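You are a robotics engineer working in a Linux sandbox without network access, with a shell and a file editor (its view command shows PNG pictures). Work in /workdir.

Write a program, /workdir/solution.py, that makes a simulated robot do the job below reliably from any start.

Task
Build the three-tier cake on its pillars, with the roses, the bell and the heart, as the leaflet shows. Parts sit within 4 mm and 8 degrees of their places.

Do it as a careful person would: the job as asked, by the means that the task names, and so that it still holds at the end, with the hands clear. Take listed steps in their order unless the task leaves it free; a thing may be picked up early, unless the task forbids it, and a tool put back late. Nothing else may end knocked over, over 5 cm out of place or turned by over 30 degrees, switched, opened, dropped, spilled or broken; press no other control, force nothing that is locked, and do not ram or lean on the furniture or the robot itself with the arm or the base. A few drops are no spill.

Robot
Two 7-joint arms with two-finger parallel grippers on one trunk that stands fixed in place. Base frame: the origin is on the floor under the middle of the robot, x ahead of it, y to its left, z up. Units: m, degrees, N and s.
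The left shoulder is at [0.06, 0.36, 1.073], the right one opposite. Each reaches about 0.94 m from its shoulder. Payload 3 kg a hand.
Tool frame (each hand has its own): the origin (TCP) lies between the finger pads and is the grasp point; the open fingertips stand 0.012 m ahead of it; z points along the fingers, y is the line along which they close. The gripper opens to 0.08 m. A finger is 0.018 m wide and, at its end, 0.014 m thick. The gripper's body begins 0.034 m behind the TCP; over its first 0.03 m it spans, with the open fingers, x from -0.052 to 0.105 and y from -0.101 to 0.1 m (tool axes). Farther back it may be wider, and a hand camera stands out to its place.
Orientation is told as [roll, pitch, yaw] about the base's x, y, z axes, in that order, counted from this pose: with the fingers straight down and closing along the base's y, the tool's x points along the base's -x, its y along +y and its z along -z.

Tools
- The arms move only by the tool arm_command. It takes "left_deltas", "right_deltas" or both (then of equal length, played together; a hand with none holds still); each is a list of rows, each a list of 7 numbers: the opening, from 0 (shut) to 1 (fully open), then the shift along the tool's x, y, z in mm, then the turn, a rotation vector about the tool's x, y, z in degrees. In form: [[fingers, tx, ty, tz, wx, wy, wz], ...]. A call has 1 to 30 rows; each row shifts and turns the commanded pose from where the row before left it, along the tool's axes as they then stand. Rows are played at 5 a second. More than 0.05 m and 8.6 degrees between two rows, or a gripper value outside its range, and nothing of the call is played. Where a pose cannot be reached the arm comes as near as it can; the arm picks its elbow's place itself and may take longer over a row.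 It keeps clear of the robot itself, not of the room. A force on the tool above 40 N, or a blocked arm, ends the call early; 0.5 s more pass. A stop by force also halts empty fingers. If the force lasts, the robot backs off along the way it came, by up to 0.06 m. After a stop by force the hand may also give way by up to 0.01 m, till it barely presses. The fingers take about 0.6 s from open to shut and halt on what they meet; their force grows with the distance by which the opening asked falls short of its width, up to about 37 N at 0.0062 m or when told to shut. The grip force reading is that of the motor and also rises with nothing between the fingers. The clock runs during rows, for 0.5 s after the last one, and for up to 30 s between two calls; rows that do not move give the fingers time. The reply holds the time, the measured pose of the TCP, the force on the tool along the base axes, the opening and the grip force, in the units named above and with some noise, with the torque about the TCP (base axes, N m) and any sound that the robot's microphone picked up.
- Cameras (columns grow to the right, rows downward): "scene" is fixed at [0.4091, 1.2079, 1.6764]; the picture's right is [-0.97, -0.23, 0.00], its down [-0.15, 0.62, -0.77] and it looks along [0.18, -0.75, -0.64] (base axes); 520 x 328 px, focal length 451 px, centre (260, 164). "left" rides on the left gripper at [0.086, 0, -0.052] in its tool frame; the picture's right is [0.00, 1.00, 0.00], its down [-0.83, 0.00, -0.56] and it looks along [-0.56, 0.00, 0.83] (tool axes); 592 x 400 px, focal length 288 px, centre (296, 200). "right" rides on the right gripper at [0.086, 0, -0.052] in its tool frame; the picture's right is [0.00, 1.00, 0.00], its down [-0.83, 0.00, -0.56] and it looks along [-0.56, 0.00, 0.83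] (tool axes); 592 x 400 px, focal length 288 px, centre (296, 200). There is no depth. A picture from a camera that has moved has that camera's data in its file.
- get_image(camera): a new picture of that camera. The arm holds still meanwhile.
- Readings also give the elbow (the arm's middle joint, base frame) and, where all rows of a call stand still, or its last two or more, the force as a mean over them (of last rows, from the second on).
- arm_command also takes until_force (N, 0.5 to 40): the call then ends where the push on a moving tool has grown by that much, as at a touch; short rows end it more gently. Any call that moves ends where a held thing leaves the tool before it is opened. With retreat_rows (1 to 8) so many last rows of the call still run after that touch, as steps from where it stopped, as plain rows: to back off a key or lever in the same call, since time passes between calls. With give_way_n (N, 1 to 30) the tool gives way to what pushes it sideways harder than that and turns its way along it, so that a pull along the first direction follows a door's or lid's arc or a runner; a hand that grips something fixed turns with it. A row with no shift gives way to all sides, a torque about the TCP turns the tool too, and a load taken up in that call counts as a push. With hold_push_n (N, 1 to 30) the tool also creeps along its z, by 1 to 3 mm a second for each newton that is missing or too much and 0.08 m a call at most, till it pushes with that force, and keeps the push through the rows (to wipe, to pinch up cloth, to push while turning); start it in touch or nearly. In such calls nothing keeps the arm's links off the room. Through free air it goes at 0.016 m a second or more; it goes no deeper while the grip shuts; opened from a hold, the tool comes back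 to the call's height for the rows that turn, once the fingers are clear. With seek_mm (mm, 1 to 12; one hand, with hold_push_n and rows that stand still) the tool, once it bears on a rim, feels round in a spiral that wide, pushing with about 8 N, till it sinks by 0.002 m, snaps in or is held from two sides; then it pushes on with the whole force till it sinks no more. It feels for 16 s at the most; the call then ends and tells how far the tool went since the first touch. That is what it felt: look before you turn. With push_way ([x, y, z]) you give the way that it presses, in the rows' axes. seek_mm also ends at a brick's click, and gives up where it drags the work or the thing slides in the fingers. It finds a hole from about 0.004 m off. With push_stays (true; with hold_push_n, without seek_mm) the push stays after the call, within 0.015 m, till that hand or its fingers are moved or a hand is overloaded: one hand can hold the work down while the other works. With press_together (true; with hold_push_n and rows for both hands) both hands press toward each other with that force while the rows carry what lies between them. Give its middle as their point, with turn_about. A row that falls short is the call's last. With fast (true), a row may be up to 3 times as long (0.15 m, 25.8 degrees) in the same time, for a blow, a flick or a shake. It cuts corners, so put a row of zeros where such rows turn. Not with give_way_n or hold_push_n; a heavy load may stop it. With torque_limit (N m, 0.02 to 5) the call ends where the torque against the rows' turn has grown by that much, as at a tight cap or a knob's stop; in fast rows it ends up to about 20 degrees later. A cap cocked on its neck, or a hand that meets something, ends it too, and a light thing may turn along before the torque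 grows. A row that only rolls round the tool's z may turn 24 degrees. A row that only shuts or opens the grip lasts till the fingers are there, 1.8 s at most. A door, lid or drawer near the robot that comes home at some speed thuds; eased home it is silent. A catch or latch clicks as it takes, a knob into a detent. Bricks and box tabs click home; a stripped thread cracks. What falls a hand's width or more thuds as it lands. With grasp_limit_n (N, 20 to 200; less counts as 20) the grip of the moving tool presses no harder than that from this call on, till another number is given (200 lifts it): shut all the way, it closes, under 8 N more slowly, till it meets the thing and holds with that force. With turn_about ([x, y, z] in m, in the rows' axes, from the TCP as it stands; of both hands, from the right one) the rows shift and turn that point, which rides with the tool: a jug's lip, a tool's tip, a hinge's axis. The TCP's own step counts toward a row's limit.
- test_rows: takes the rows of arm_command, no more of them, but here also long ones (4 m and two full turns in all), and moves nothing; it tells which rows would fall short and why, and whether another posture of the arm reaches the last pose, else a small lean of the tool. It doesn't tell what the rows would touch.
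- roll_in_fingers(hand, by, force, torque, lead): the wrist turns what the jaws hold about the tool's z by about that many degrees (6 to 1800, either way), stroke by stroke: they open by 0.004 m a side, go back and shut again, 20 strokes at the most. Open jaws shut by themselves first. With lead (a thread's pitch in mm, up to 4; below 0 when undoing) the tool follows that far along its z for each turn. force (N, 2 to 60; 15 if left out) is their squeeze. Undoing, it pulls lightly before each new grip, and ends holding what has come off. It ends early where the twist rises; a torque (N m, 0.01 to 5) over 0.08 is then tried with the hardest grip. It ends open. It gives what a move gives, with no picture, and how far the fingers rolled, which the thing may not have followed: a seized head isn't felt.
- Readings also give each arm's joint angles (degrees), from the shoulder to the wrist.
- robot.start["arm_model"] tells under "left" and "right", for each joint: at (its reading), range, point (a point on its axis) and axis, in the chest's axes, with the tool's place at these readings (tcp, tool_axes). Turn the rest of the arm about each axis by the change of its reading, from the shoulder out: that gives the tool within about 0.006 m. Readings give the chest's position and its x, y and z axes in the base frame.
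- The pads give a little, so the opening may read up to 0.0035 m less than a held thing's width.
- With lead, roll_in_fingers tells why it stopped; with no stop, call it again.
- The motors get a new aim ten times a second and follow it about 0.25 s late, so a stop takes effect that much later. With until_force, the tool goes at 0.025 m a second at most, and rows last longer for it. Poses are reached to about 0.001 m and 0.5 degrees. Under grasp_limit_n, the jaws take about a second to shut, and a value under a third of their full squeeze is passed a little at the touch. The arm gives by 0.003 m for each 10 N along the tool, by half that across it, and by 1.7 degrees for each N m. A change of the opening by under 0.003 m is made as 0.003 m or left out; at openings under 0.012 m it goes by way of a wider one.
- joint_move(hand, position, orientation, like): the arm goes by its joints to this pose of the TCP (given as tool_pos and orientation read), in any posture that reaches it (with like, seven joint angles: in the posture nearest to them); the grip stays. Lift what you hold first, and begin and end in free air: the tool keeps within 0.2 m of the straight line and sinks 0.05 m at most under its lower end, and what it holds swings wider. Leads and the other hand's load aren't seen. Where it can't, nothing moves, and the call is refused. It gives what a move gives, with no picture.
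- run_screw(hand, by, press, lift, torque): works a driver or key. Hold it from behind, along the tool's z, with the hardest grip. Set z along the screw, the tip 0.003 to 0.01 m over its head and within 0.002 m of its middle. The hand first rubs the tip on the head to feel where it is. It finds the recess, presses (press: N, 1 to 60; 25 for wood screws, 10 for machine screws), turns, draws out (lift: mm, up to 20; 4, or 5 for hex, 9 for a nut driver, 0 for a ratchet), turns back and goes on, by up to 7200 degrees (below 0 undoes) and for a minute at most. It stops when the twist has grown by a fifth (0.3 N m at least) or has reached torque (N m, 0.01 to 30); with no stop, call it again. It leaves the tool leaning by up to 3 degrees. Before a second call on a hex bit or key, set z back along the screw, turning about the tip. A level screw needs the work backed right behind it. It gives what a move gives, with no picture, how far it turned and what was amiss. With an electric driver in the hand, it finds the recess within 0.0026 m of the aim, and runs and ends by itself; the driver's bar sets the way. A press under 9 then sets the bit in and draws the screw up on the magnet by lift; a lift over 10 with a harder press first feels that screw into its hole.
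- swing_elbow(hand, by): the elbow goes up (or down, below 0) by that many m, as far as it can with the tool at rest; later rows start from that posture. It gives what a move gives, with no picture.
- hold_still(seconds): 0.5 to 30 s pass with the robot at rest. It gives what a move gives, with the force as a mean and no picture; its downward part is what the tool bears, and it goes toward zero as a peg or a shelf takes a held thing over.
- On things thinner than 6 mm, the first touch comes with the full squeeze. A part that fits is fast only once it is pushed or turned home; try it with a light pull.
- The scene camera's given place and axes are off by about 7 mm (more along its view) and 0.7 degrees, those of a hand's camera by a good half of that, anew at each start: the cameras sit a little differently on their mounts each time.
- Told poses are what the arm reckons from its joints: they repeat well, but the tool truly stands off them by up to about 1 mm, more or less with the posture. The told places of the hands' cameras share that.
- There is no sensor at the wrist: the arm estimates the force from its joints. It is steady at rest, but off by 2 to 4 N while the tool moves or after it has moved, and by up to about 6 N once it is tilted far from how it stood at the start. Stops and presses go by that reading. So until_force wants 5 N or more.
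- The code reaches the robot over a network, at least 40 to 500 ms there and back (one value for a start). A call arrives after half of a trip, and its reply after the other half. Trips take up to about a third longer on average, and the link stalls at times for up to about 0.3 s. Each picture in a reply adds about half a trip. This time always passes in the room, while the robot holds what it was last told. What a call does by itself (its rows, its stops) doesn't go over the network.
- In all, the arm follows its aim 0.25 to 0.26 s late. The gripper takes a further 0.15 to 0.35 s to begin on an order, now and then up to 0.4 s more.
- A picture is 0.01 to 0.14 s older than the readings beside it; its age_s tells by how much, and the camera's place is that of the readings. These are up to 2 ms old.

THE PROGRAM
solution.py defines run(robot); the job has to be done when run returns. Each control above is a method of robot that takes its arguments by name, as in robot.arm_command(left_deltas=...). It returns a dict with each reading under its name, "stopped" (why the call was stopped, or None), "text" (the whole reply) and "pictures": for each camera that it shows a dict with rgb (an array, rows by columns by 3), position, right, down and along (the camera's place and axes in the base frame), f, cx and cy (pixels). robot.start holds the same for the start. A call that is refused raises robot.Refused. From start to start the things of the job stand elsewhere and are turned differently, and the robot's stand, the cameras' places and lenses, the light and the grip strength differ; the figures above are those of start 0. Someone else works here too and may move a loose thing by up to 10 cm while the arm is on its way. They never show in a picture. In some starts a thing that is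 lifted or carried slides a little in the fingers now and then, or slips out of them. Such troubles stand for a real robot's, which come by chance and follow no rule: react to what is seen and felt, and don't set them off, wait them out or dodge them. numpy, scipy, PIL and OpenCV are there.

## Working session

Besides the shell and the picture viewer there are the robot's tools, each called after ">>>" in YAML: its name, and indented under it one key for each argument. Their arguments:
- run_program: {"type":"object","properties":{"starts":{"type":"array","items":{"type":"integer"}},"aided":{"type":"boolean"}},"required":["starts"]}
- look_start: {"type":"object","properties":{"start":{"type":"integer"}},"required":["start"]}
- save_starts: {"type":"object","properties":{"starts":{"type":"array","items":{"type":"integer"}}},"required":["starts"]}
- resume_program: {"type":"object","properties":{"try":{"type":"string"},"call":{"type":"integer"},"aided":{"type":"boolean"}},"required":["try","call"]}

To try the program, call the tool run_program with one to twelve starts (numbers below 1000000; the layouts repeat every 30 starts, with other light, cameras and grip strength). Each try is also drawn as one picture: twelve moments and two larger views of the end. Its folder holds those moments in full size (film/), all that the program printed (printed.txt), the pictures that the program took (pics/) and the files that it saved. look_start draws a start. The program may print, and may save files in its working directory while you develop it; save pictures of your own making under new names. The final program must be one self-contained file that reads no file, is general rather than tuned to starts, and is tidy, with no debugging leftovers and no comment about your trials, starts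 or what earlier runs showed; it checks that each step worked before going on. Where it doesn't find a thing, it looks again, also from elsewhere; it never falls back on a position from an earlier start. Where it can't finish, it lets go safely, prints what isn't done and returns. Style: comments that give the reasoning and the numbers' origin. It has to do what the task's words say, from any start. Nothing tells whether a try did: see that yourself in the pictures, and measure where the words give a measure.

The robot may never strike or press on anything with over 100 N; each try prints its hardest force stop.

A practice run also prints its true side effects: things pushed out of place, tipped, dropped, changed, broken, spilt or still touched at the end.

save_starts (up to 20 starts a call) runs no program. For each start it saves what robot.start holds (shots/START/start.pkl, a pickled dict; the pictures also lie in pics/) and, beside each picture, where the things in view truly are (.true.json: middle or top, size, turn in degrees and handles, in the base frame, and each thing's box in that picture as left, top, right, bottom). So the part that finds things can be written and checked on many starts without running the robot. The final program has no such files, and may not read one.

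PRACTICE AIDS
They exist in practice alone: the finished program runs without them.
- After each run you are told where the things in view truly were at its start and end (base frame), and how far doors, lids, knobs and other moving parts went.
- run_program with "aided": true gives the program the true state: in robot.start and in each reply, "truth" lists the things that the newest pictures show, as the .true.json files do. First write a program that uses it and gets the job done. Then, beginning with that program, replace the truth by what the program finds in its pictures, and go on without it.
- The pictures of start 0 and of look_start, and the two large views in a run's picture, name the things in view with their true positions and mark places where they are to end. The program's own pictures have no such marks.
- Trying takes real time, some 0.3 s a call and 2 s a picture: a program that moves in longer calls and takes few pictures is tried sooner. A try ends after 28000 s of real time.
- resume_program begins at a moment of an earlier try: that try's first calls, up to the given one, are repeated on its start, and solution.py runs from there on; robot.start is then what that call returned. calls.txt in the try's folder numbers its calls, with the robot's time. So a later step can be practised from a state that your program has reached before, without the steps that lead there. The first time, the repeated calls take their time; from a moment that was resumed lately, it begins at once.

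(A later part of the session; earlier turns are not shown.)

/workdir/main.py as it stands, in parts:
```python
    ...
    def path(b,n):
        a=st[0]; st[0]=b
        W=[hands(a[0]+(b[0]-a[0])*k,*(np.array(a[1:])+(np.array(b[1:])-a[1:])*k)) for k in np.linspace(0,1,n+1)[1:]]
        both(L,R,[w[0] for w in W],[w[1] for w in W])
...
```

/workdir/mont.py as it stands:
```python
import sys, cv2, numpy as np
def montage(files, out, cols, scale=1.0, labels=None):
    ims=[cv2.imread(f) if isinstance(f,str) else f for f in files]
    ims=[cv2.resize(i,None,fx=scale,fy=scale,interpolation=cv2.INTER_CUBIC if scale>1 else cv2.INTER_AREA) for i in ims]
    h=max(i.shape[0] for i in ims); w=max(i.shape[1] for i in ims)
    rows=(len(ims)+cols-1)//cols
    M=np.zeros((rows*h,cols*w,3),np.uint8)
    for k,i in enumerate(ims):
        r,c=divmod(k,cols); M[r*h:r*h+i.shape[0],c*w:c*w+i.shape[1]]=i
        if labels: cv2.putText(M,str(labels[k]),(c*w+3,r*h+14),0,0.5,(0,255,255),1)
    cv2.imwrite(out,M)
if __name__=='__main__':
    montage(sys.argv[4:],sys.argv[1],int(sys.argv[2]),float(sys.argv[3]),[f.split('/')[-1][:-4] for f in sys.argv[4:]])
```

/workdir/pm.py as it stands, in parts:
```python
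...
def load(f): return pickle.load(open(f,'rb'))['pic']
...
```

>>> run_program:
  starts: [151,152,153,154,155,156,157,158,159,161,163,164]

```text
start 151: the program ran to its end; ended at 1028 s after 562 calls; force stops 0; side effects: none; picture: runs/077_start151/film.png
truly, at the start (base frame, m): bottom cake tier middle [0.738, 0.193, 0.773], turned -99.0 degrees; middle cake tier middle [0.708, 0.578, 0.794], turned -79.0 degrees; top cake tier middle [0.859, 0.504, 0.792], turned -79.0 degrees; large sugar rose middle [0.588, -0.058, 0.766], turned -81.0 degrees; small sugar rose middle [0.644, -0.048, 0.764], turned -81.0 degrees; short pillar middle [0.759, -0.03, 0.78], turned -81.0 degrees; long pillar middle [0.818, -0.021, 0.789], turned -81.0 degrees; large sugar rose middle [0.597, -0.119, 0.766], turned -81.0 degrees; small sugar rose middle [0.654, -0.109, 0.764], turned -81.0 degrees; short pillar middle [0.768, -0.091, 0.78], turned -81.0 degrees; long pillar middle [0.828, -0.082, 0.789], turned -81.0 degrees; large sugar rose middle [0.607, -0.18, 0.766], turned -81.0 degrees; small sugar rose middle [0.663, -0.171, 0.764], turned -81.0 degrees; short pillar middle [0.778, -0.153, 0.78], turned -81.0 degrees; long pillar middle [0.837, -0.143, 0.789], turned -81.0 degrees; large sugar rose middle [0.617, -0.241, 0.766], turned -81.0 degrees
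truly, at the end (base frame, m): bottom cake tier middle [0.738, 0.193, 0.773], turned -99.0 degrees; middle cake tier middle [0.738, 0.194, 0.868], turned -99.0 degrees; top cake tier middle [0.738, 0.196, 0.949], turned -99.0 degrees; large sugar rose middle [0.809, 0.182, 0.806], turned -99.0 degrees; long pillar middle [0.768, 0.152, 0.802], turned -98.0 degrees; large sugar rose middle [0.727, 0.122, 0.806], turned -100.0 degrees; small sugar rose middle [0.731, 0.148, 0.893], turned -99.0 degrees; large sugar rose middle [0.667, 0.205, 0.806], turned -99.0 degrees; small sugar rose middle [0.691, 0.202, 0.893], turned -99.0 degrees; heart topper middle [0.737, 0.196, 0.982], turned -99.0 degrees
The short pillar has slipped at the lift and is taken again.
The cake is built.

start 152: the program ran to its end; ended at 834 s after 528 calls; force stops 0; side effects: none; picture: runs/077_start152/film.png
truly, at the start (base frame, m): bottom cake tier middle [0.712, 0.213, 0.773], turned -95.0 degrees; middle cake tier middle [0.757, 0.578, 0.794], turned -96.0 degrees; top cake tier middle [0.881, 0.464, 0.792], turned -96.0 degrees; large sugar rose middle [0.595, 0.002, 0.766], turned -89.0 degrees; small sugar rose middle [0.652, 0.003, 0.764], turned -89.0 degrees; short pillar middle [0.768, 0.005, 0.78], turned -89.0 degrees; long pillar middle [0.828, 0.005, 0.789], turned -89.0 degrees; large sugar rose middle [0.595, -0.06, 0.766], turned -89.0 degrees; small sugar rose middle [0.652, -0.059, 0.764], turned -89.0 degrees; short pillar middle [0.768, -0.057, 0.78], turned -89.0 degrees; long pillar middle [0.828, -0.057, 0.789], turned -89.0 degrees; large sugar rose middle [0.596, -0.122, 0.766], turned -89.0 degrees; small sugar rose middle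 [0.653, -0.121, 0.764], turned -89.0 degrees; short pillar middle [0.769, -0.119, 0.78], turned -89.0 degrees; long pillar middle [0.829, -0.119, 0.789], turned -89.0 degrees; large sugar rose middle [0.597, -0.184, 0.766], turned -89.0 degrees
truly, at the end (base frame, m): bottom cake tier middle [0.712, 0.213, 0.773], turned -95.0 degrees; middle cake tier middle [0.712, 0.214, 0.868], turned -94.0 degrees; top cake tier middle [0.712, 0.214, 0.949], turned -92.0 degrees; large sugar rose middle [0.706, 0.142, 0.806], turned -95.0 degrees; small sugar rose middle [0.709, 0.166, 0.893], turned -94.0 degrees; large sugar rose middle [0.641, 0.22, 0.806], turned -95.0 degrees; small sugar rose middle [0.664, 0.217, 0.893], turned -94.0 degrees; heart topper middle [0.712, 0.214, 0.982], turned -97.0 degrees
The cake is built.

start 153: the program ran to its end; ended at 928 s after 535 calls; force stops 0; side effects: none; picture: runs/077_start153/film.png
truly, at the start (base frame, m): bottom cake tier middle [0.759, 0.196, 0.773], turned -88.0 degrees; middle cake tier middle [0.686, 0.544, 0.794], turned -88.0 degrees; top cake tier middle [0.824, 0.448, 0.792], turned -88.0 degrees; large sugar rose middle [0.62, 0.009, 0.766], turned -94.0 degrees; small sugar rose middle [0.677, 0.005, 0.764], turned -94.0 degrees; short pillar middle [0.793, -0.004, 0.78], turned -94.0 degrees; long pillar middle [0.853, -0.008, 0.789], turned -94.0 degrees; large sugar rose middle [0.615, -0.053, 0.766], turned -94.0 degrees; small sugar rose middle [0.672, -0.057, 0.764], turned -94.0 degrees; short pillar middle [0.788, -0.066, 0.78], turned -94.0 degrees; long pillar middle [0.848, -0.07, 0.789], turned -94.0 degrees; large sugar rose middle [0.611, -0.115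, 0.766], turned -94.0 degrees; small sugar rose middle [0.668, -0.119, 0.764], turned -94.0 degrees; short pillar middle [0.784, -0.127, 0.78], turned -94.0 degrees; long pillar middle [0.843, -0.132, 0.789], turned -94.0 degrees; large sugar rose middle [0.606, -0.177, 0.766], turned -94.0 degrees
truly, at the end (base frame, m): bottom cake tier middle [0.759, 0.196, 0.773], turned -88.0 degrees; middle cake tier middle [0.76, 0.196, 0.868], turned -88.0 degrees; top cake tier middle [0.76, 0.196, 0.949], turned -87.0 degrees; large sugar rose middle [0.757, 0.268, 0.806], turned -88.0 degrees; small sugar rose middle [0.757, 0.243, 0.893], turned -88.0 degrees; short pillar middle [0.735, 0.218, 0.895], turned -87.0 degrees; long pillar middle [0.796, 0.161, 0.802], turned -88.0 degrees; large sugar rose middle [0.761, 0.124, 0.806], turned -88.0 degrees; large sugar rose middle [0.688, 0.194, 0.806], turned -88.0 degrees; small sugar rose middle [0.712, 0.194, 0.893], turned -88.0 degrees; heart topper middle [0.76, 0.195, 0.982], turned -88.0 degrees
The cake is built.

start 154: the program ran to its end; ended at 826 s after 526 calls; force stops 0; side effects: none; picture: runs/077_start154/film.png
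truly, at the start (base frame, m): bottom cake tier middle [0.729, 0.196, 0.773], turned -84.0 degrees; middle cake tier middle [0.661, 0.566, 0.794], turned -88.0 degrees; top cake tier middle [0.8, 0.471, 0.792], turned -88.0 degrees; large sugar rose middle [0.592, -0.001, 0.766], turned -91.0 degrees; small sugar rose middle [0.649, -0.002, 0.764], turned -91.0 degrees; short pillar middle [0.765, -0.005, 0.78], turned -91.0 degrees; long pillar middle [0.825, -0.006, 0.789], turned -91.0 degrees; large sugar rose middle [0.591, -0.063, 0.766], turned -91.0 degrees; small sugar rose middle [0.648, -0.064, 0.764], turned -91.0 degrees; short pillar middle [0.764, -0.067, 0.78], turned -91.0 degrees; long pillar middle [0.824, -0.068, 0.789], turned -91.0 degrees; large sugar rose middle [0.589, -0.125, 0.766], turned -91.0 degrees; small sugar rose middle [0.646, -0.126, 0.764], turned -91.0 degrees; short pillar middle [0.762, -0.129, 0.78], turned -91.0 degrees; long pillar middle [0.822, -0.13, 0.789], turned -91.0 degrees; large sugar rose middle [0.588, -0.187, 0.766], turned -91.0 degrees
truly, at the end (base frame, m): bottom cake tier middle [0.729, 0.196, 0.773], turned -84.0 degrees; middle cake tier middle [0.728, 0.196, 0.868], turned -85.0 degrees; top cake tier middle [0.728, 0.197, 0.949], turned -84.0 degrees; large sugar rose middle [0.736, 0.124, 0.806], turned -83.0 degrees; small sugar rose middle [0.733, 0.149, 0.893], turned -85.0 degrees; short pillar middle [0.707, 0.17, 0.895], turned -85.0 degrees; large sugar rose middle [0.657, 0.188, 0.806], turned -85.0 degrees; small sugar rose middle [0.681, 0.191, 0.893], turned -85.0 degrees; long pillar middle [0.696, 0.156, 0.802], turned -82.0 degrees; heart topper middle [0.728, 0.196, 0.982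], turned -84.0 degrees
The cake is built.

start 155: the program ran to its end; ended at 945 s after 531 calls; force stops 0; side effects: none; picture: runs/077_start155/film.png
truly, at the start (base frame, m): bottom cake tier middle [0.746, 0.196, 0.773], turned -96.0 degrees; middle cake tier middle [0.724, 0.6, 0.794], turned -103.0 degrees; top cake tier middle [0.833, 0.472, 0.792], turned -103.0 degrees; large sugar rose middle [0.614, -0.038, 0.766], turned -87.0 degrees; small sugar rose middle [0.671, -0.035, 0.764], turned -87.0 degrees; short pillar middle [0.787, -0.029, 0.78], turned -87.0 degrees; long pillar middle [0.847, -0.026, 0.789], turned -87.0 degrees; large sugar rose middle [0.617, -0.1, 0.766], turned -87.0 degrees; small sugar rose middle [0.674, -0.096, 0.764], turned -87.0 degrees; short pillar middle [0.79, -0.091, 0.78], turned -87.0 degrees; long pillar middle [0.85, -0.088, 0.789], turned -87.0 degrees; large sugar rose middle [0.62, -0.162, 0.766], turned -87.0 degrees; small sugar rose middle [0.677, -0.158, 0.764], turned -87.0 degrees; short pillar middle [0.793, -0.153, 0.78], turned -87.0 degrees; long pillar middle [0.853, -0.15, 0.789], turned -87.0 degrees; large sugar rose middle [0.623, -0.224, 0.766], turned -87.0 degrees
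truly, at the end (base frame, m): bottom cake tier middle [0.746, 0.196, 0.773], turned -96.0 degrees; middle cake tier middle [0.745, 0.195, 0.868], turned -97.0 degrees; top cake tier middle [0.745, 0.196, 0.949], turned -97.0 degrees; large sugar rose middle [0.754, 0.267, 0.806], turned -96.0 degrees; small sugar rose middle [0.75, 0.242, 0.893], turned -97.0 degrees; short pillar middle [0.724, 0.222, 0.895], turned -96.0 degrees; large sugar rose middle [0.738, 0.124, 0.806], turned -96.0 degrees; long pillar middle [0.714, 0.235, 0.802], turned -95.0 degrees; large sugar rose middle [0.675, 0.204, 0.806], turned -96.0 degrees; small sugar rose middle [0.697, 0.201, 0.893], turned -97.0 degrees; heart topper middle [0.745, 0.196, 0.982], turned -97.0 degrees
The cake is built.

start 156: the program ran to its end; ended at 880 s after 556 calls; force stops 0; side effects: none; picture: runs/077_start156/film.png
truly, at the start (base frame, m): bottom cake tier middle [0.717, 0.214, 0.773], turned -99.0 degrees; middle cake tier middle [0.755, 0.588, 0.794], turned -94.0 degrees; top cake tier middle [0.883, 0.479, 0.792], turned -94.0 degrees; large sugar rose middle [0.598, -0.015, 0.766], turned -92.0 degrees; small sugar rose middle [0.655, -0.017, 0.764], turned -92.0 degrees; short pillar middle [0.771, -0.02, 0.78], turned -92.0 degrees; long pillar middle [0.831, -0.022, 0.789], turned -92.0 degrees; large sugar rose middle [0.596, -0.077, 0.766], turned -92.0 degrees; small sugar rose middle [0.653, -0.079, 0.764], turned -92.0 degrees; short pillar middle [0.769, -0.082, 0.78], turned -92.0 degrees; long pillar middle [0.829, -0.084, 0.789], turned -92.0 degrees; large sugar rose middle [0.594, -0.139, 0.766], turned -92.0 degrees; small sugar rose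 middle [0.651, -0.14, 0.764], turned -92.0 degrees; short pillar middle [0.767, -0.144, 0.78], turned -92.0 degrees; long pillar middle [0.827, -0.146, 0.789], turned -92.0 degrees; large sugar rose middle [0.592, -0.201, 0.766], turned -92.0 degrees
truly, at the end (base frame, m): bottom cake tier middle [0.717, 0.214, 0.773], turned -99.0 degrees; middle cake tier middle [0.717, 0.214, 0.868], turned -99.0 degrees; top cake tier middle [0.718, 0.215, 0.949], turned -97.0 degrees; large sugar rose middle [0.706, 0.143, 0.806], turned -99.0 degrees; small sugar rose middle [0.71, 0.167, 0.893], turned -98.0 degrees; large sugar rose middle [0.646, 0.225, 0.806], turned -99.0 degrees; small sugar rose middle [0.67, 0.222, 0.893], turned -98.0 degrees; heart topper middle [0.718, 0.215, 0.982], turned -98.0 degrees
The long pillar has slipped at the lift and is taken again.
The short pillar has slipped at the lift and is taken again.
The cake is built.

start 157: the program ran to its end; ended at 896 s after 536 calls; force stops 0; side effects: none; picture: runs/077_start157/film.png
truly, at the start (base frame, m): bottom cake tier middle [0.727, 0.2, 0.773], turned -99.0 degrees; middle cake tier middle [0.658, 0.594, 0.794], turned -88.0 degrees; top cake tier middle [0.797, 0.5, 0.792], turned -88.0 degrees; large sugar rose middle [0.579, -0.039, 0.766], turned -86.0 degrees; small sugar rose middle [0.636, -0.035, 0.764], turned -86.0 degrees; short pillar middle [0.752, -0.027, 0.78], turned -86.0 degrees; long pillar middle [0.812, -0.023, 0.789], turned -86.0 degrees; large sugar rose middle [0.584, -0.101, 0.766], turned -86.0 degrees; small sugar rose middle [0.64, -0.097, 0.764], turned -86.0 degrees; short pillar middle [0.756, -0.089, 0.78],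 turned -86.0 degrees; long pillar middle [0.816, -0.085, 0.789], turned -86.0 degrees; large sugar rose middle [0.587, -0.163, 0.766], turned -86.0 degrees; small sugar rose middle [0.645, -0.158, 0.764], turned -86.0 degrees; short pillar middle [0.76, -0.151, 0.78], turned -86.0 degrees; long pillar middle [0.82, -0.146, 0.789], turned -86.0 degrees; large sugar rose middle [0.592, -0.225, 0.766], turned -86.0 degrees
truly, at the end (base frame, m): bottom cake tier middle [0.727, 0.2, 0.773], turned -99.0 degrees; middle cake tier middle [0.727, 0.201, 0.868], turned -98.0 degrees; top cake tier middle [0.726, 0.201, 0.949], turned -98.0 degrees; large sugar rose middle [0.738, 0.271, 0.806], turned -99.0 degrees; small sugar rose middle [0.734, 0.249, 0.893], turned -98.0 degrees; short pillar middle [0.707, 0.228, 0.895], turned -99.0 degrees; long pillar middle [0.697, 0.241, 0.802], turned -99.0 degrees; large sugar rose middle [0.656, 0.212, 0.806], turned -98.0 degrees; small sugar rose middle [0.68, 0.208, 0.893], turned -96.0 degrees; heart topper middle [0.727, 0.2, 0.982], turned -98.0 degrees
The cake is built.

start 158: the program ran to its end; ended at 1283 s after 639 calls; force stops 0; side effects: none; picture: runs/077_start158/film.png
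truly, at the start (base frame, m): bottom cake tier middle [0.746, 0.221, 0.773], turned -87.0 degrees; middle cake tier middle [0.755, 0.576, 0.794], turned -96.0 degrees; top cake tier middle [0.878, 0.462, 0.792], turned -96.0 degrees; large sugar rose middle [0.593, -0.033, 0.766], turned -91.0 degrees; small sugar rose middle [0.65, -0.033, 0.764], turned -91.0 degrees; short pillar middle [0.766, -0.036, 0.78], turned -91.0 degrees; long pillar middle [0.826, -0.037, 0.789], turned -91.0 degrees; large sugar rose middle [0.591, -0.095, 0.766], turned -91.0 degrees; small sugar rose middle [0.649, -0.095, 0.764], turned -91.0 degrees; short pillar middle [0.765, -0.098, 0.78], turned -91.0 degrees; long pillar middle [0.824, -0.099, 0.789], turned -91.0 degrees; large sugar rose middle [0.59, -0.157, 0.766], turned -91.0 degrees; small sugar rose middle [0.647, -0.157, 0.764], turned -91.0 degrees; short pillar middle [0.763, -0.16, 0.78], turned -91.0 degrees; long pillar middle [0.823, -0.161, 0.789], turned -91.0 degrees; large sugar rose middle [0.589, -0.219, 0.766], turned -91.0 degrees
truly, at the end (base frame, m): bottom cake tier middle [0.746, 0.221, 0.773], turned -87.0 degrees; middle cake tier middle [0.746, 0.223, 0.868], turned -87.0 degrees; top cake tier middle [0.745, 0.221, 0.949], turned -88.0 degrees; large sugar rose middle [0.75, 0.149, 0.806], turned -87.0 degrees; large sugar rose middle [0.674, 0.217, 0.806], turned -87.0 degrees; small sugar rose middle [0.699, 0.22, 0.893], turned -87.0 degrees; heart topper middle [0.745, 0.221, 0.982], turned -87.0 degrees
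It is looked for: the left hand has lost its part.
The short pillar has slipped at the lift and is taken again.
The cake is built.

start 159: the program ran to its end; ended at 936 s after 557 calls; force stops 0; side effects: none; picture: runs/077_start159/film.png
truly, at the start (base frame, m): bottom cake tier middle [0.746, 0.209, 0.773], turned -89.0 degrees; middle cake tier middle [0.787, 0.554, 0.794], turned -80.0 degrees; top cake tier middle [0.937, 0.479, 0.792], turned -80.0 degrees; large sugar rose middle [0.602, -0.035, 0.766], turned -93.0 degrees; small sugar rose middle [0.659, -0.037, 0.764], turned -93.0 degrees; short pillar middle [0.775, -0.043, 0.78], turned -93.0 degrees; long pillar middle [0.835, -0.046, 0.789], turned -93.0 degrees; large sugar rose middle [0.599, -0.097, 0.766], turned -93.0 degrees; small sugar rose middle [0.656, -0.099, 0.764], turned -93.0 degrees; short pillar middle [0.772, -0.105, 0.78], turned -93.0 degrees; long pillar middle [0.832, -0.108, 0.789], turned -93.0 degrees; large sugar rose middle [0.595, -0.159, 0.766], turned -93.0 degrees; small sugar rose middle [0.653, -0.161, 0.764], turned -93.0 degrees; short pillar middle [0.769, -0.167, 0.78], turned -93.0 degrees; long pillar middle [0.829, -0.17, 0.789], turned -93.0 degrees; large sugar rose middle [0.593, -0.221, 0.766], turned -93.0 degrees
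truly, at the end (base frame, m): bottom cake tier middle [0.746, 0.209, 0.773], turned -89.0 degrees; middle cake tier middle [0.747, 0.209, 0.868], turned -89.0 degrees; top cake tier middle [0.747, 0.21, 0.949], turned -88.0 degrees; long pillar middle [0.782, 0.245, 0.802], turned -90.0 degrees; large sugar rose middle [0.746, 0.281, 0.806], turned -89.0 degrees; small sugar rose middle [0.746, 0.257, 0.893], turned -89.0 degrees; short pillar middle [0.723, 0.232, 0.895], turned -89.0 degrees; short pillar middle [0.724, 0.185, 0.895], turned -89.0 degrees; long pillar middle [0.71, 0.244, 0.802], turned -87.0 degrees; large sugar rose middle [0.674, 0.208, 0.806], turned -89.0 degrees; small sugar rose middle [0.699, 0.209, 0.893], turned -88.0 degrees; short pillar middle [0.77, 0.233, 0.895], turned -88.0 degrees; long pillar middle [0.711, 0.172, 0.802], turned -93.0 degrees; heart topper middle [0.746, 0.21, 0.982], turned -89.0 degrees
The heart has slipped at the lift and is taken again.
The cake is built.

start 161: the program ran to its end; ended at 889 s after 536 calls; force stops 0; side effects: none; picture: runs/077_start161/film.png
truly, at the start (base frame, m): bottom cake tier middle [0.736, 0.226, 0.773], turned -85.0 degrees; middle cake tier middle [0.701, 0.575, 0.794], turned -70.0 degrees; top cake tier middle [0.862, 0.526, 0.792], turned -70.0 degrees; large sugar rose middle [0.585, -0.036, 0.766], turned -89.0 degrees; small sugar rose middle [0.642, -0.034, 0.764], turned -89.0 degrees; short pillar middle [0.758, -0.031, 0.78], turned -89.0 degrees; long pillar middle [0.818, -0.03, 0.789], turned -89.0 degrees; large sugar rose middle [0.587, -0.098, 0.766], turned -89.0 degrees; small sugar rose middle [0.644, -0.096, 0.764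], turned -89.0 degrees; short pillar middle [0.76, -0.093, 0.78], turned -89.0 degrees; long pillar middle [0.82, -0.092, 0.789], turned -89.0 degrees; large sugar rose middle [0.588, -0.16, 0.766], turned -89.0 degrees; small sugar rose middle [0.645, -0.158, 0.764], turned -89.0 degrees; short pillar middle [0.761, -0.155, 0.78], turned -89.0 degrees; long pillar middle [0.821, -0.154, 0.789], turned -89.0 degrees; large sugar rose middle [0.59, -0.222, 0.766], turned -89.0 degrees
truly, at the end (base frame, m): bottom cake tier middle [0.736, 0.226, 0.773], turned -85.0 degrees; middle cake tier middle [0.735, 0.227, 0.868], turned -85.0 degrees; top cake tier middle [0.734, 0.228, 0.949], turned -85.0 degrees; large sugar rose middle [0.742, 0.155, 0.806], turned -86.0 degrees; small sugar rose middle [0.739, 0.179, 0.893], turned -85.0 degrees; large sugar rose middle [0.664, 0.22, 0.806], turned -84.0 degrees; small sugar rose middle [0.687, 0.223, 0.893], turned -85.0 degrees; heart topper middle [0.734, 0.228, 0.982], turned -86.0 degrees
The cake is built.

start 163: the program ran to its end; ended at 878 s after 551 calls; force stops 0; side effects: none; picture: runs/077_start163/film.png
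truly, at the start (base frame, m): bottom cake tier middle [0.719, 0.188, 0.773], turned -96.0 degrees; middle cake tier middle [0.728, 0.597, 0.794], turned -87.0 degrees; top cake tier middle [0.867, 0.504, 0.792], turned -87.0 degrees; large sugar rose middle [0.608, -0.011, 0.766], turned -88.0 degrees; small sugar rose middle [0.665, -0.009, 0.764], turned -88.0 degrees; short pillar middle [0.781, -0.006, 0.78], turned -88.0 degrees; long pillar middle [0.841, -0.004, 0.789], turned -88.0 degrees; large sugar rose middle [0.61, -0.073, 0.766], turned -88.0 degrees; small sugar rose middle [0.667, -0.071, 0.764], turned -88.0 degrees; short pillar middle [0.783, -0.068, 0.78], turned -88.0 degrees; long pillar middle [0.843, -0.066, 0.789], turned -88.0 degrees; large sugar rose middle [0.612, -0.135, 0.766], turned -88.0 degrees; small sugar rose middle [0.669, -0.133, 0.764], turned -88.0 degrees; short pillar middle [0.785, -0.129, 0.78], turned -88.0 degrees; long pillar middle [0.845, -0.128, 0.789], turned -88.0 degrees; large sugar rose middle [0.614, -0.197, 0.766], turned -88.0 degrees
truly, at the end (base frame, m): bottom cake tier middle [0.719, 0.188, 0.773], turned -96.0 degrees; middle cake tier middle [0.719, 0.189, 0.868], turned -96.0 degrees; top cake tier middle [0.719, 0.189, 0.949], turned -95.0 degrees; long pillar middle [0.751, 0.149, 0.802], turned -99.0 degrees; large sugar rose middle [0.712, 0.116, 0.806], turned -96.0 degrees; large sugar rose middle [0.648, 0.195, 0.806], turned -95.0 degrees; small sugar rose middle [0.672, 0.194, 0.893], turned -95.0 degrees; heart topper middle [0.719, 0.189, 0.982], turned -96.0 degrees
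The large rose has missed its hole and is aimed again.
The cake is built.

start 164: the program ran to its end; ended at 883 s after 526 calls; force stops 0; side effects: none; picture: runs/077_start164/film.png
truly, at the start (base frame, m): bottom cake tier middle [0.748, 0.233, 0.773], turned -92.0 degrees; middle cake tier middle [0.712, 0.589, 0.794], turned -83.0 degrees; top cake tier middle [0.859, 0.508, 0.792], turned -83.0 degrees; large sugar rose middle [0.615, 0.029, 0.766], turned -91.0 degrees; small sugar rose middle [0.672, 0.029, 0.764], turned -91.0 degrees; short pillar middle [0.788, 0.027, 0.78], turned -91.0 degrees; long pillar middle [0.848, 0.025, 0.789], turned -91.0 degrees; large sugar rose middle [0.614, -0.033, 0.766], turned -91.0 degrees; small sugar rose middle [0.671, -0.033, 0.764], turned -91.0 degrees; short pillar middle [0.787, -0.035, 0.78], turned -91.0 degrees; long pillar middle [0.847, -0.036, 0.789], turned -91.0 degrees; large sugar rose middle [0.612, -0.095, 0.766], turned -91.0 degrees; small sugar rose middle [0.67, -0.095, 0.764], turned -91.0 degrees; short pillar middle [0.786, -0.097, 0.78], turned -91.0 degrees; long pillar middle [0.846, -0.098, 0.789], turned -91.0 degrees; large sugar rose middle [0.611, -0.156, 0.766], turned -91.0 degrees
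truly, at the end (base frame, m): bottom cake tier middle [0.748, 0.233, 0.773], turned -92.0 degrees; middle cake tier middle [0.748, 0.233, 0.868], turned -92.0 degrees; top cake tier middle [0.747, 0.234, 0.949], turned -92.0 degrees; large sugar rose middle [0.749, 0.305, 0.806], turned -92.0 degrees; small sugar rose middle [0.75, 0.28, 0.893], turned -93.0 degrees; short pillar middle [0.725, 0.258, 0.895], turned -94.0 degrees; large sugar rose middle [0.746, 0.161, 0.806], turned -92.0 degrees; long pillar middle [0.713, 0.27, 0.802], turned -92.0 degrees; large sugar rose middle [0.676, 0.235, 0.806], turned -92.0 degrees; small sugar rose middle [0.7, 0.234, 0.893], turned -93.0 degrees; heart topper middle [0.747, 0.234, 0.982], turned -94.0 degrees
The cake is built.
```

```bash
cd /workdir; cat t71.py; ls runs/077_start158 runs/077_start158/film; python3 t71.py 'runs/077*'
```

```text
import json,glob,os,sys,cv2,numpy as np
from mont import montage
ims=[];labs=[]
for d in sorted(glob.glob(sys.argv[1])):
    js=sorted(glob.glob(d+'/pics/*left.json'),key=lambda f:int(os.path.basename(f).split('_')[0]))
    J=[json.load(open(f)) for f in js]; J=[j['camera'] if isinstance(j.get('camera'),dict) else j for j in J]
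    # the last view over the cake before the one that looks at the middle tier on the tray
    tray=[i for i,j in enumerate(J) if j['position'][1]>0.38 and j['position'][2]<1.02][0]
    best=[i for i in range(tray) if 0.15<J[i]['position'][1]<0.26 and abs(J[i]['position'][2]-1.0185)<0.006][-1]
    im=cv2.imread(js[best].replace('.json','.png'))
    ims.append(cv2.resize(im[25:305,156:436],(330,330))); labs.append(d.split('start')[1])
montage(ims,'v/a.png',4,1.0,labs)
runs/077_start158:
calls.txt
film
film.png
pics
printed.txt
solution.py

runs/077_start158/film:
00_0s.png
01_36s.png
02_88s.png
03_137s.png
04_192s.png
05_300s.png
06_423s.png
07_646s.png
08_760s.png
09_888s.png
10_1095s.png
11_1283s.png
```

View /workdir/v/a.png

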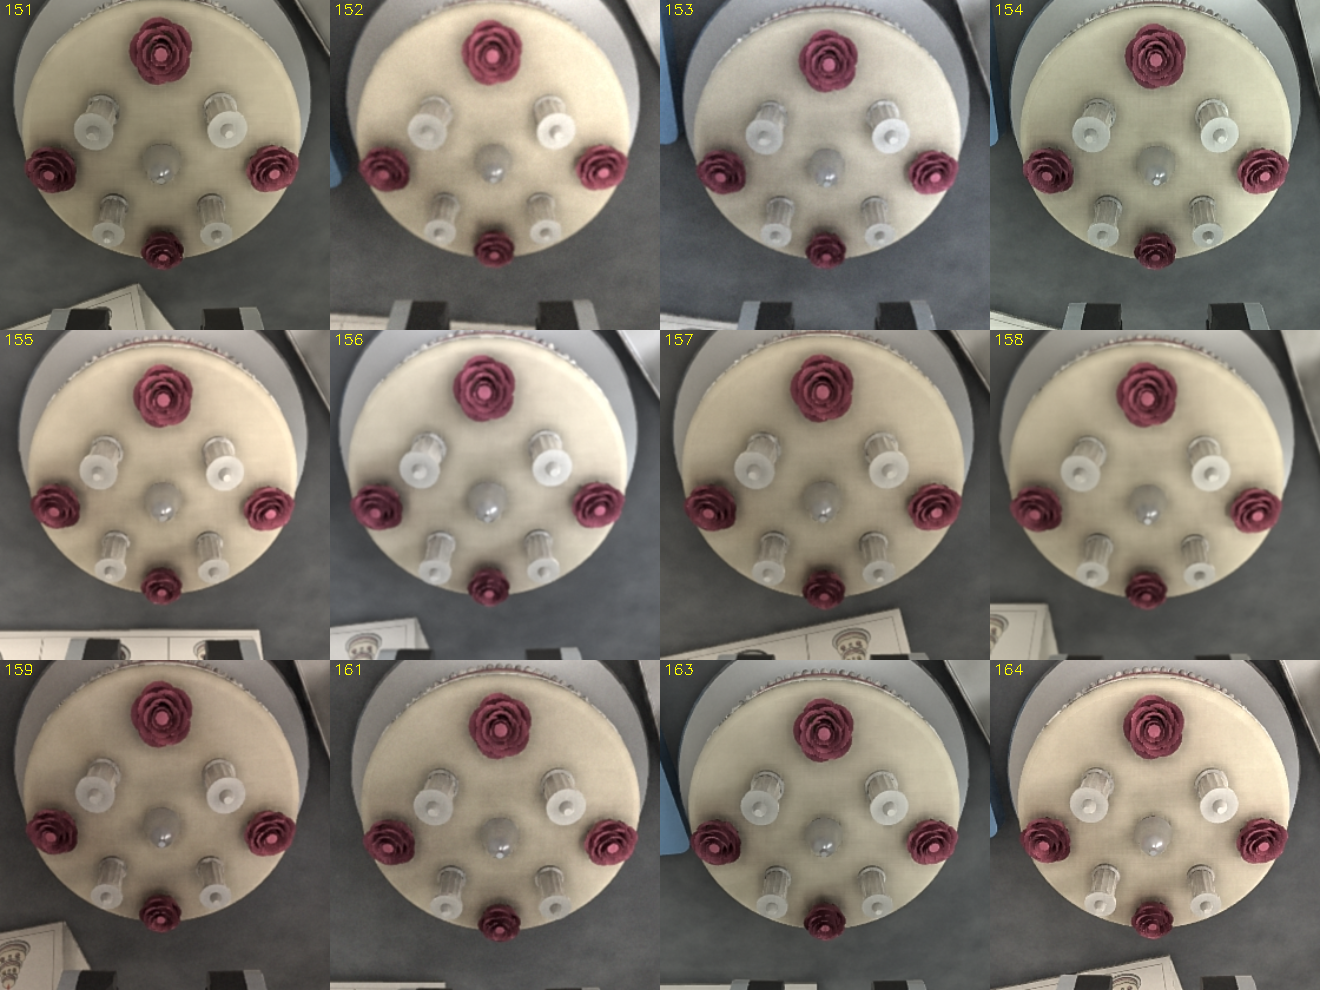

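View /workdir/runs/077_start158/film.png

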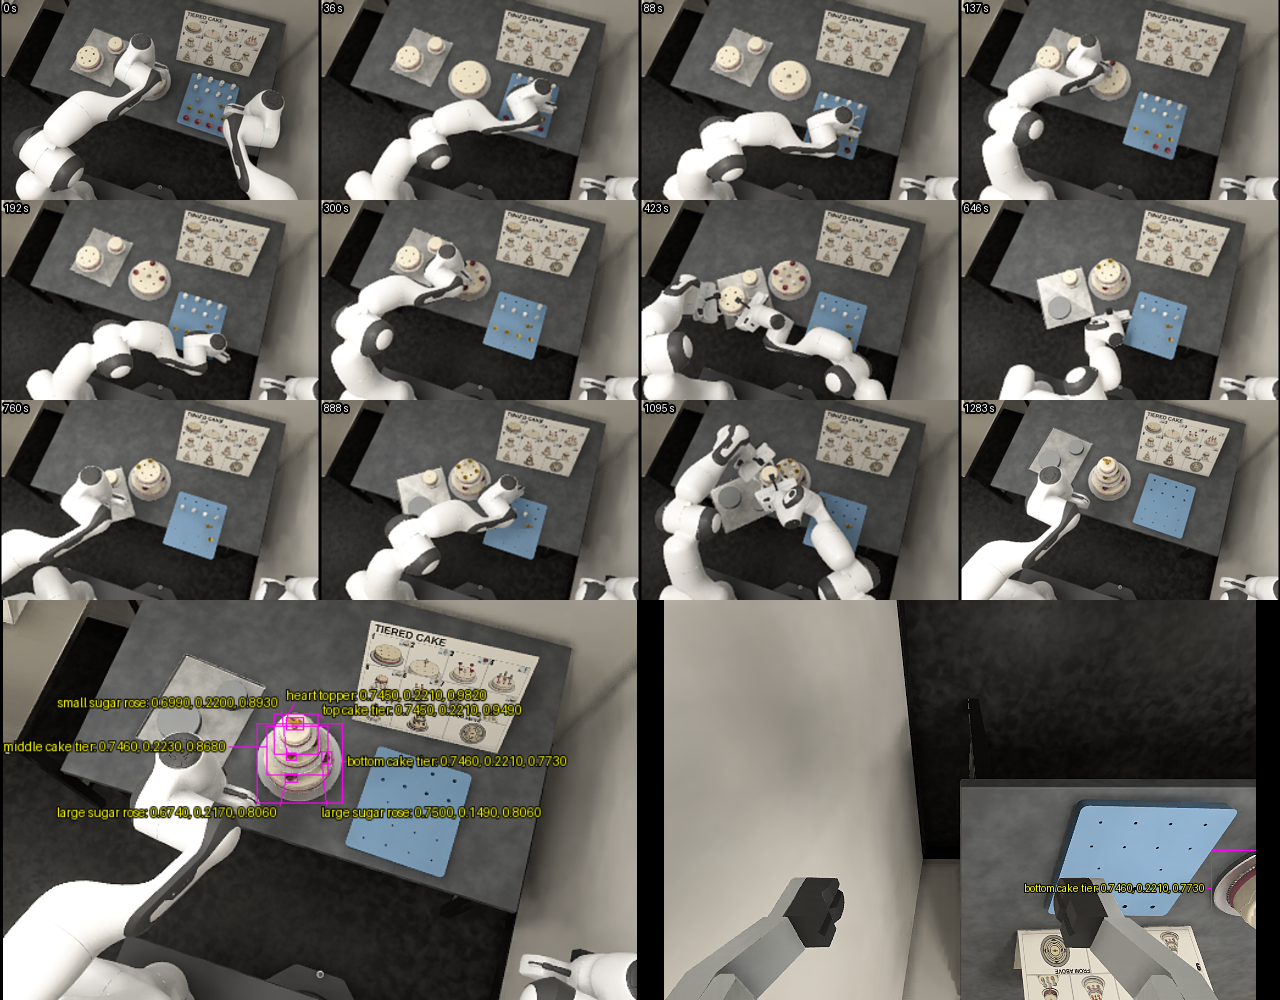

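```bash
cd /workdir; cat > t87.py <<'E'
import json,glob,os,sys,cv2,numpy as np
from mont import montage
ims=[];labs=[]
for d in sorted(glob.glob(sys.argv[1])):
    js=sorted(glob.glob(d+'/pics/*left.json'),key=lambda f:int(os.path.basename(f).split('_')[0]))
    J=[json.load(open(f)) for f in js]; J=[j['camera'] if isinstance(j.get('camera'),dict) else j for j in J]
    best=[i for i,j in enumerate(J) if 0.15<j['position'][1]<0.26 and abs(j['position'][2]-1.106)<0.006 and j['along'][2]<-0.8][-1]
    im=cv2.imread(js[best].replace('.json','.png'))
    ims.append(cv2.resize(im[65:265,196:396],(330,330),interpolation=cv2.INTER_CUBIC)); labs.append(d.split('start')[1])
montage(ims,'v/a.png',4,1.0,labs)
E
python3 t87.py 'runs/077*'; cmp solution.py runs/077_start158/solution.py && echo identical
```

```text
identical
```

View /workdir/v/a.png

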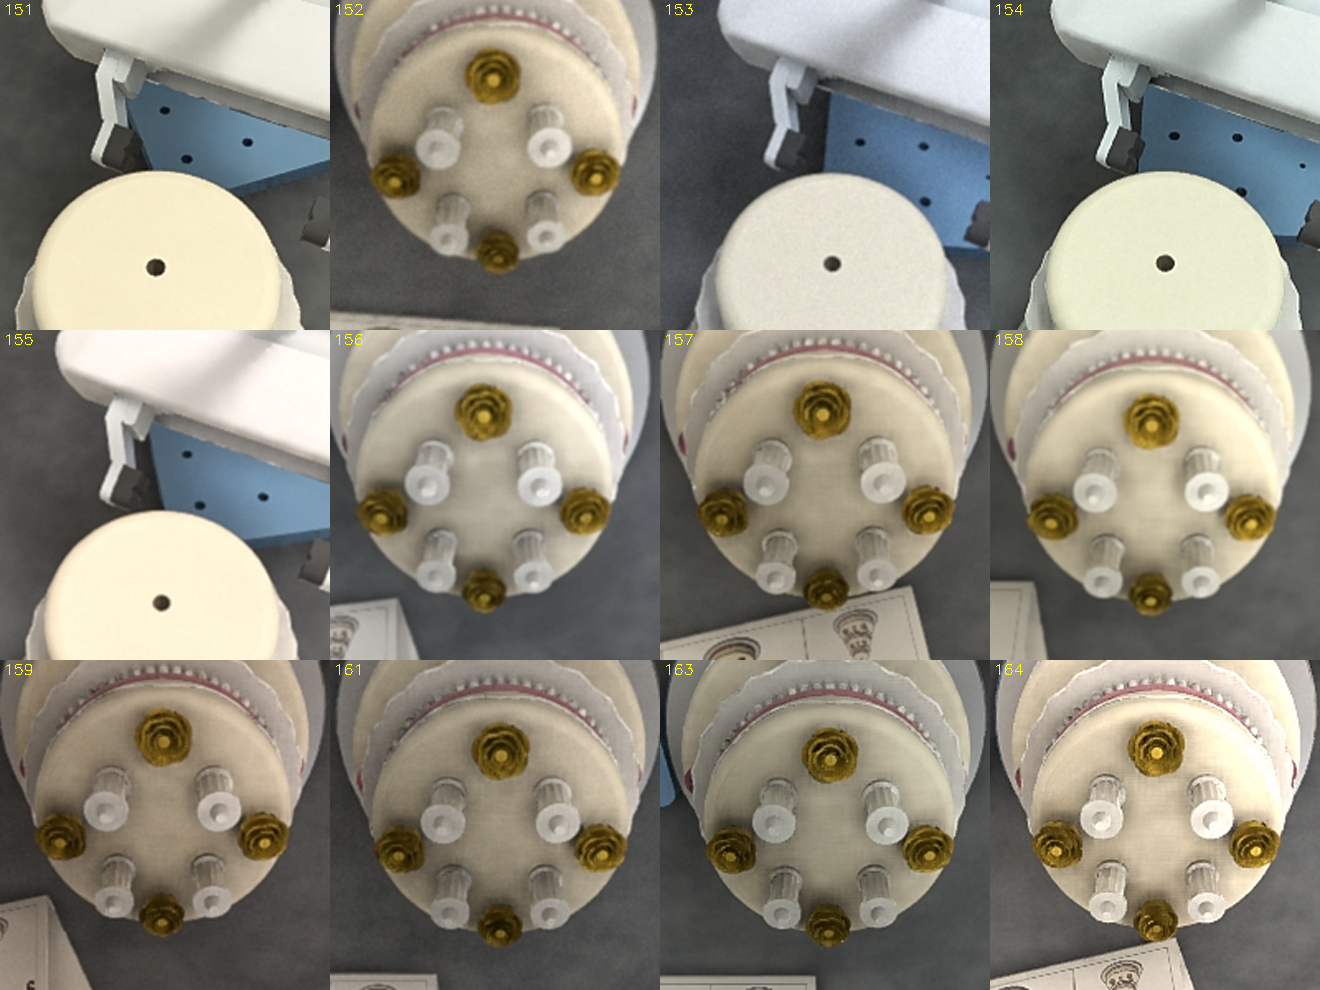

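```bash
cd /workdir; sed -i "s/and j\['along'\]\[2\]<-0.8\]/and j['along'][2]<-0.8 and abs(j['right'][1])>0.95]/" t87.py; python3 t87.py 'runs/077_start15[1345]'; grep -n -B1 -A3 "left the tool\|lost" runs/077_start158/calls.txt | head -12
```

```text
(no output)
```

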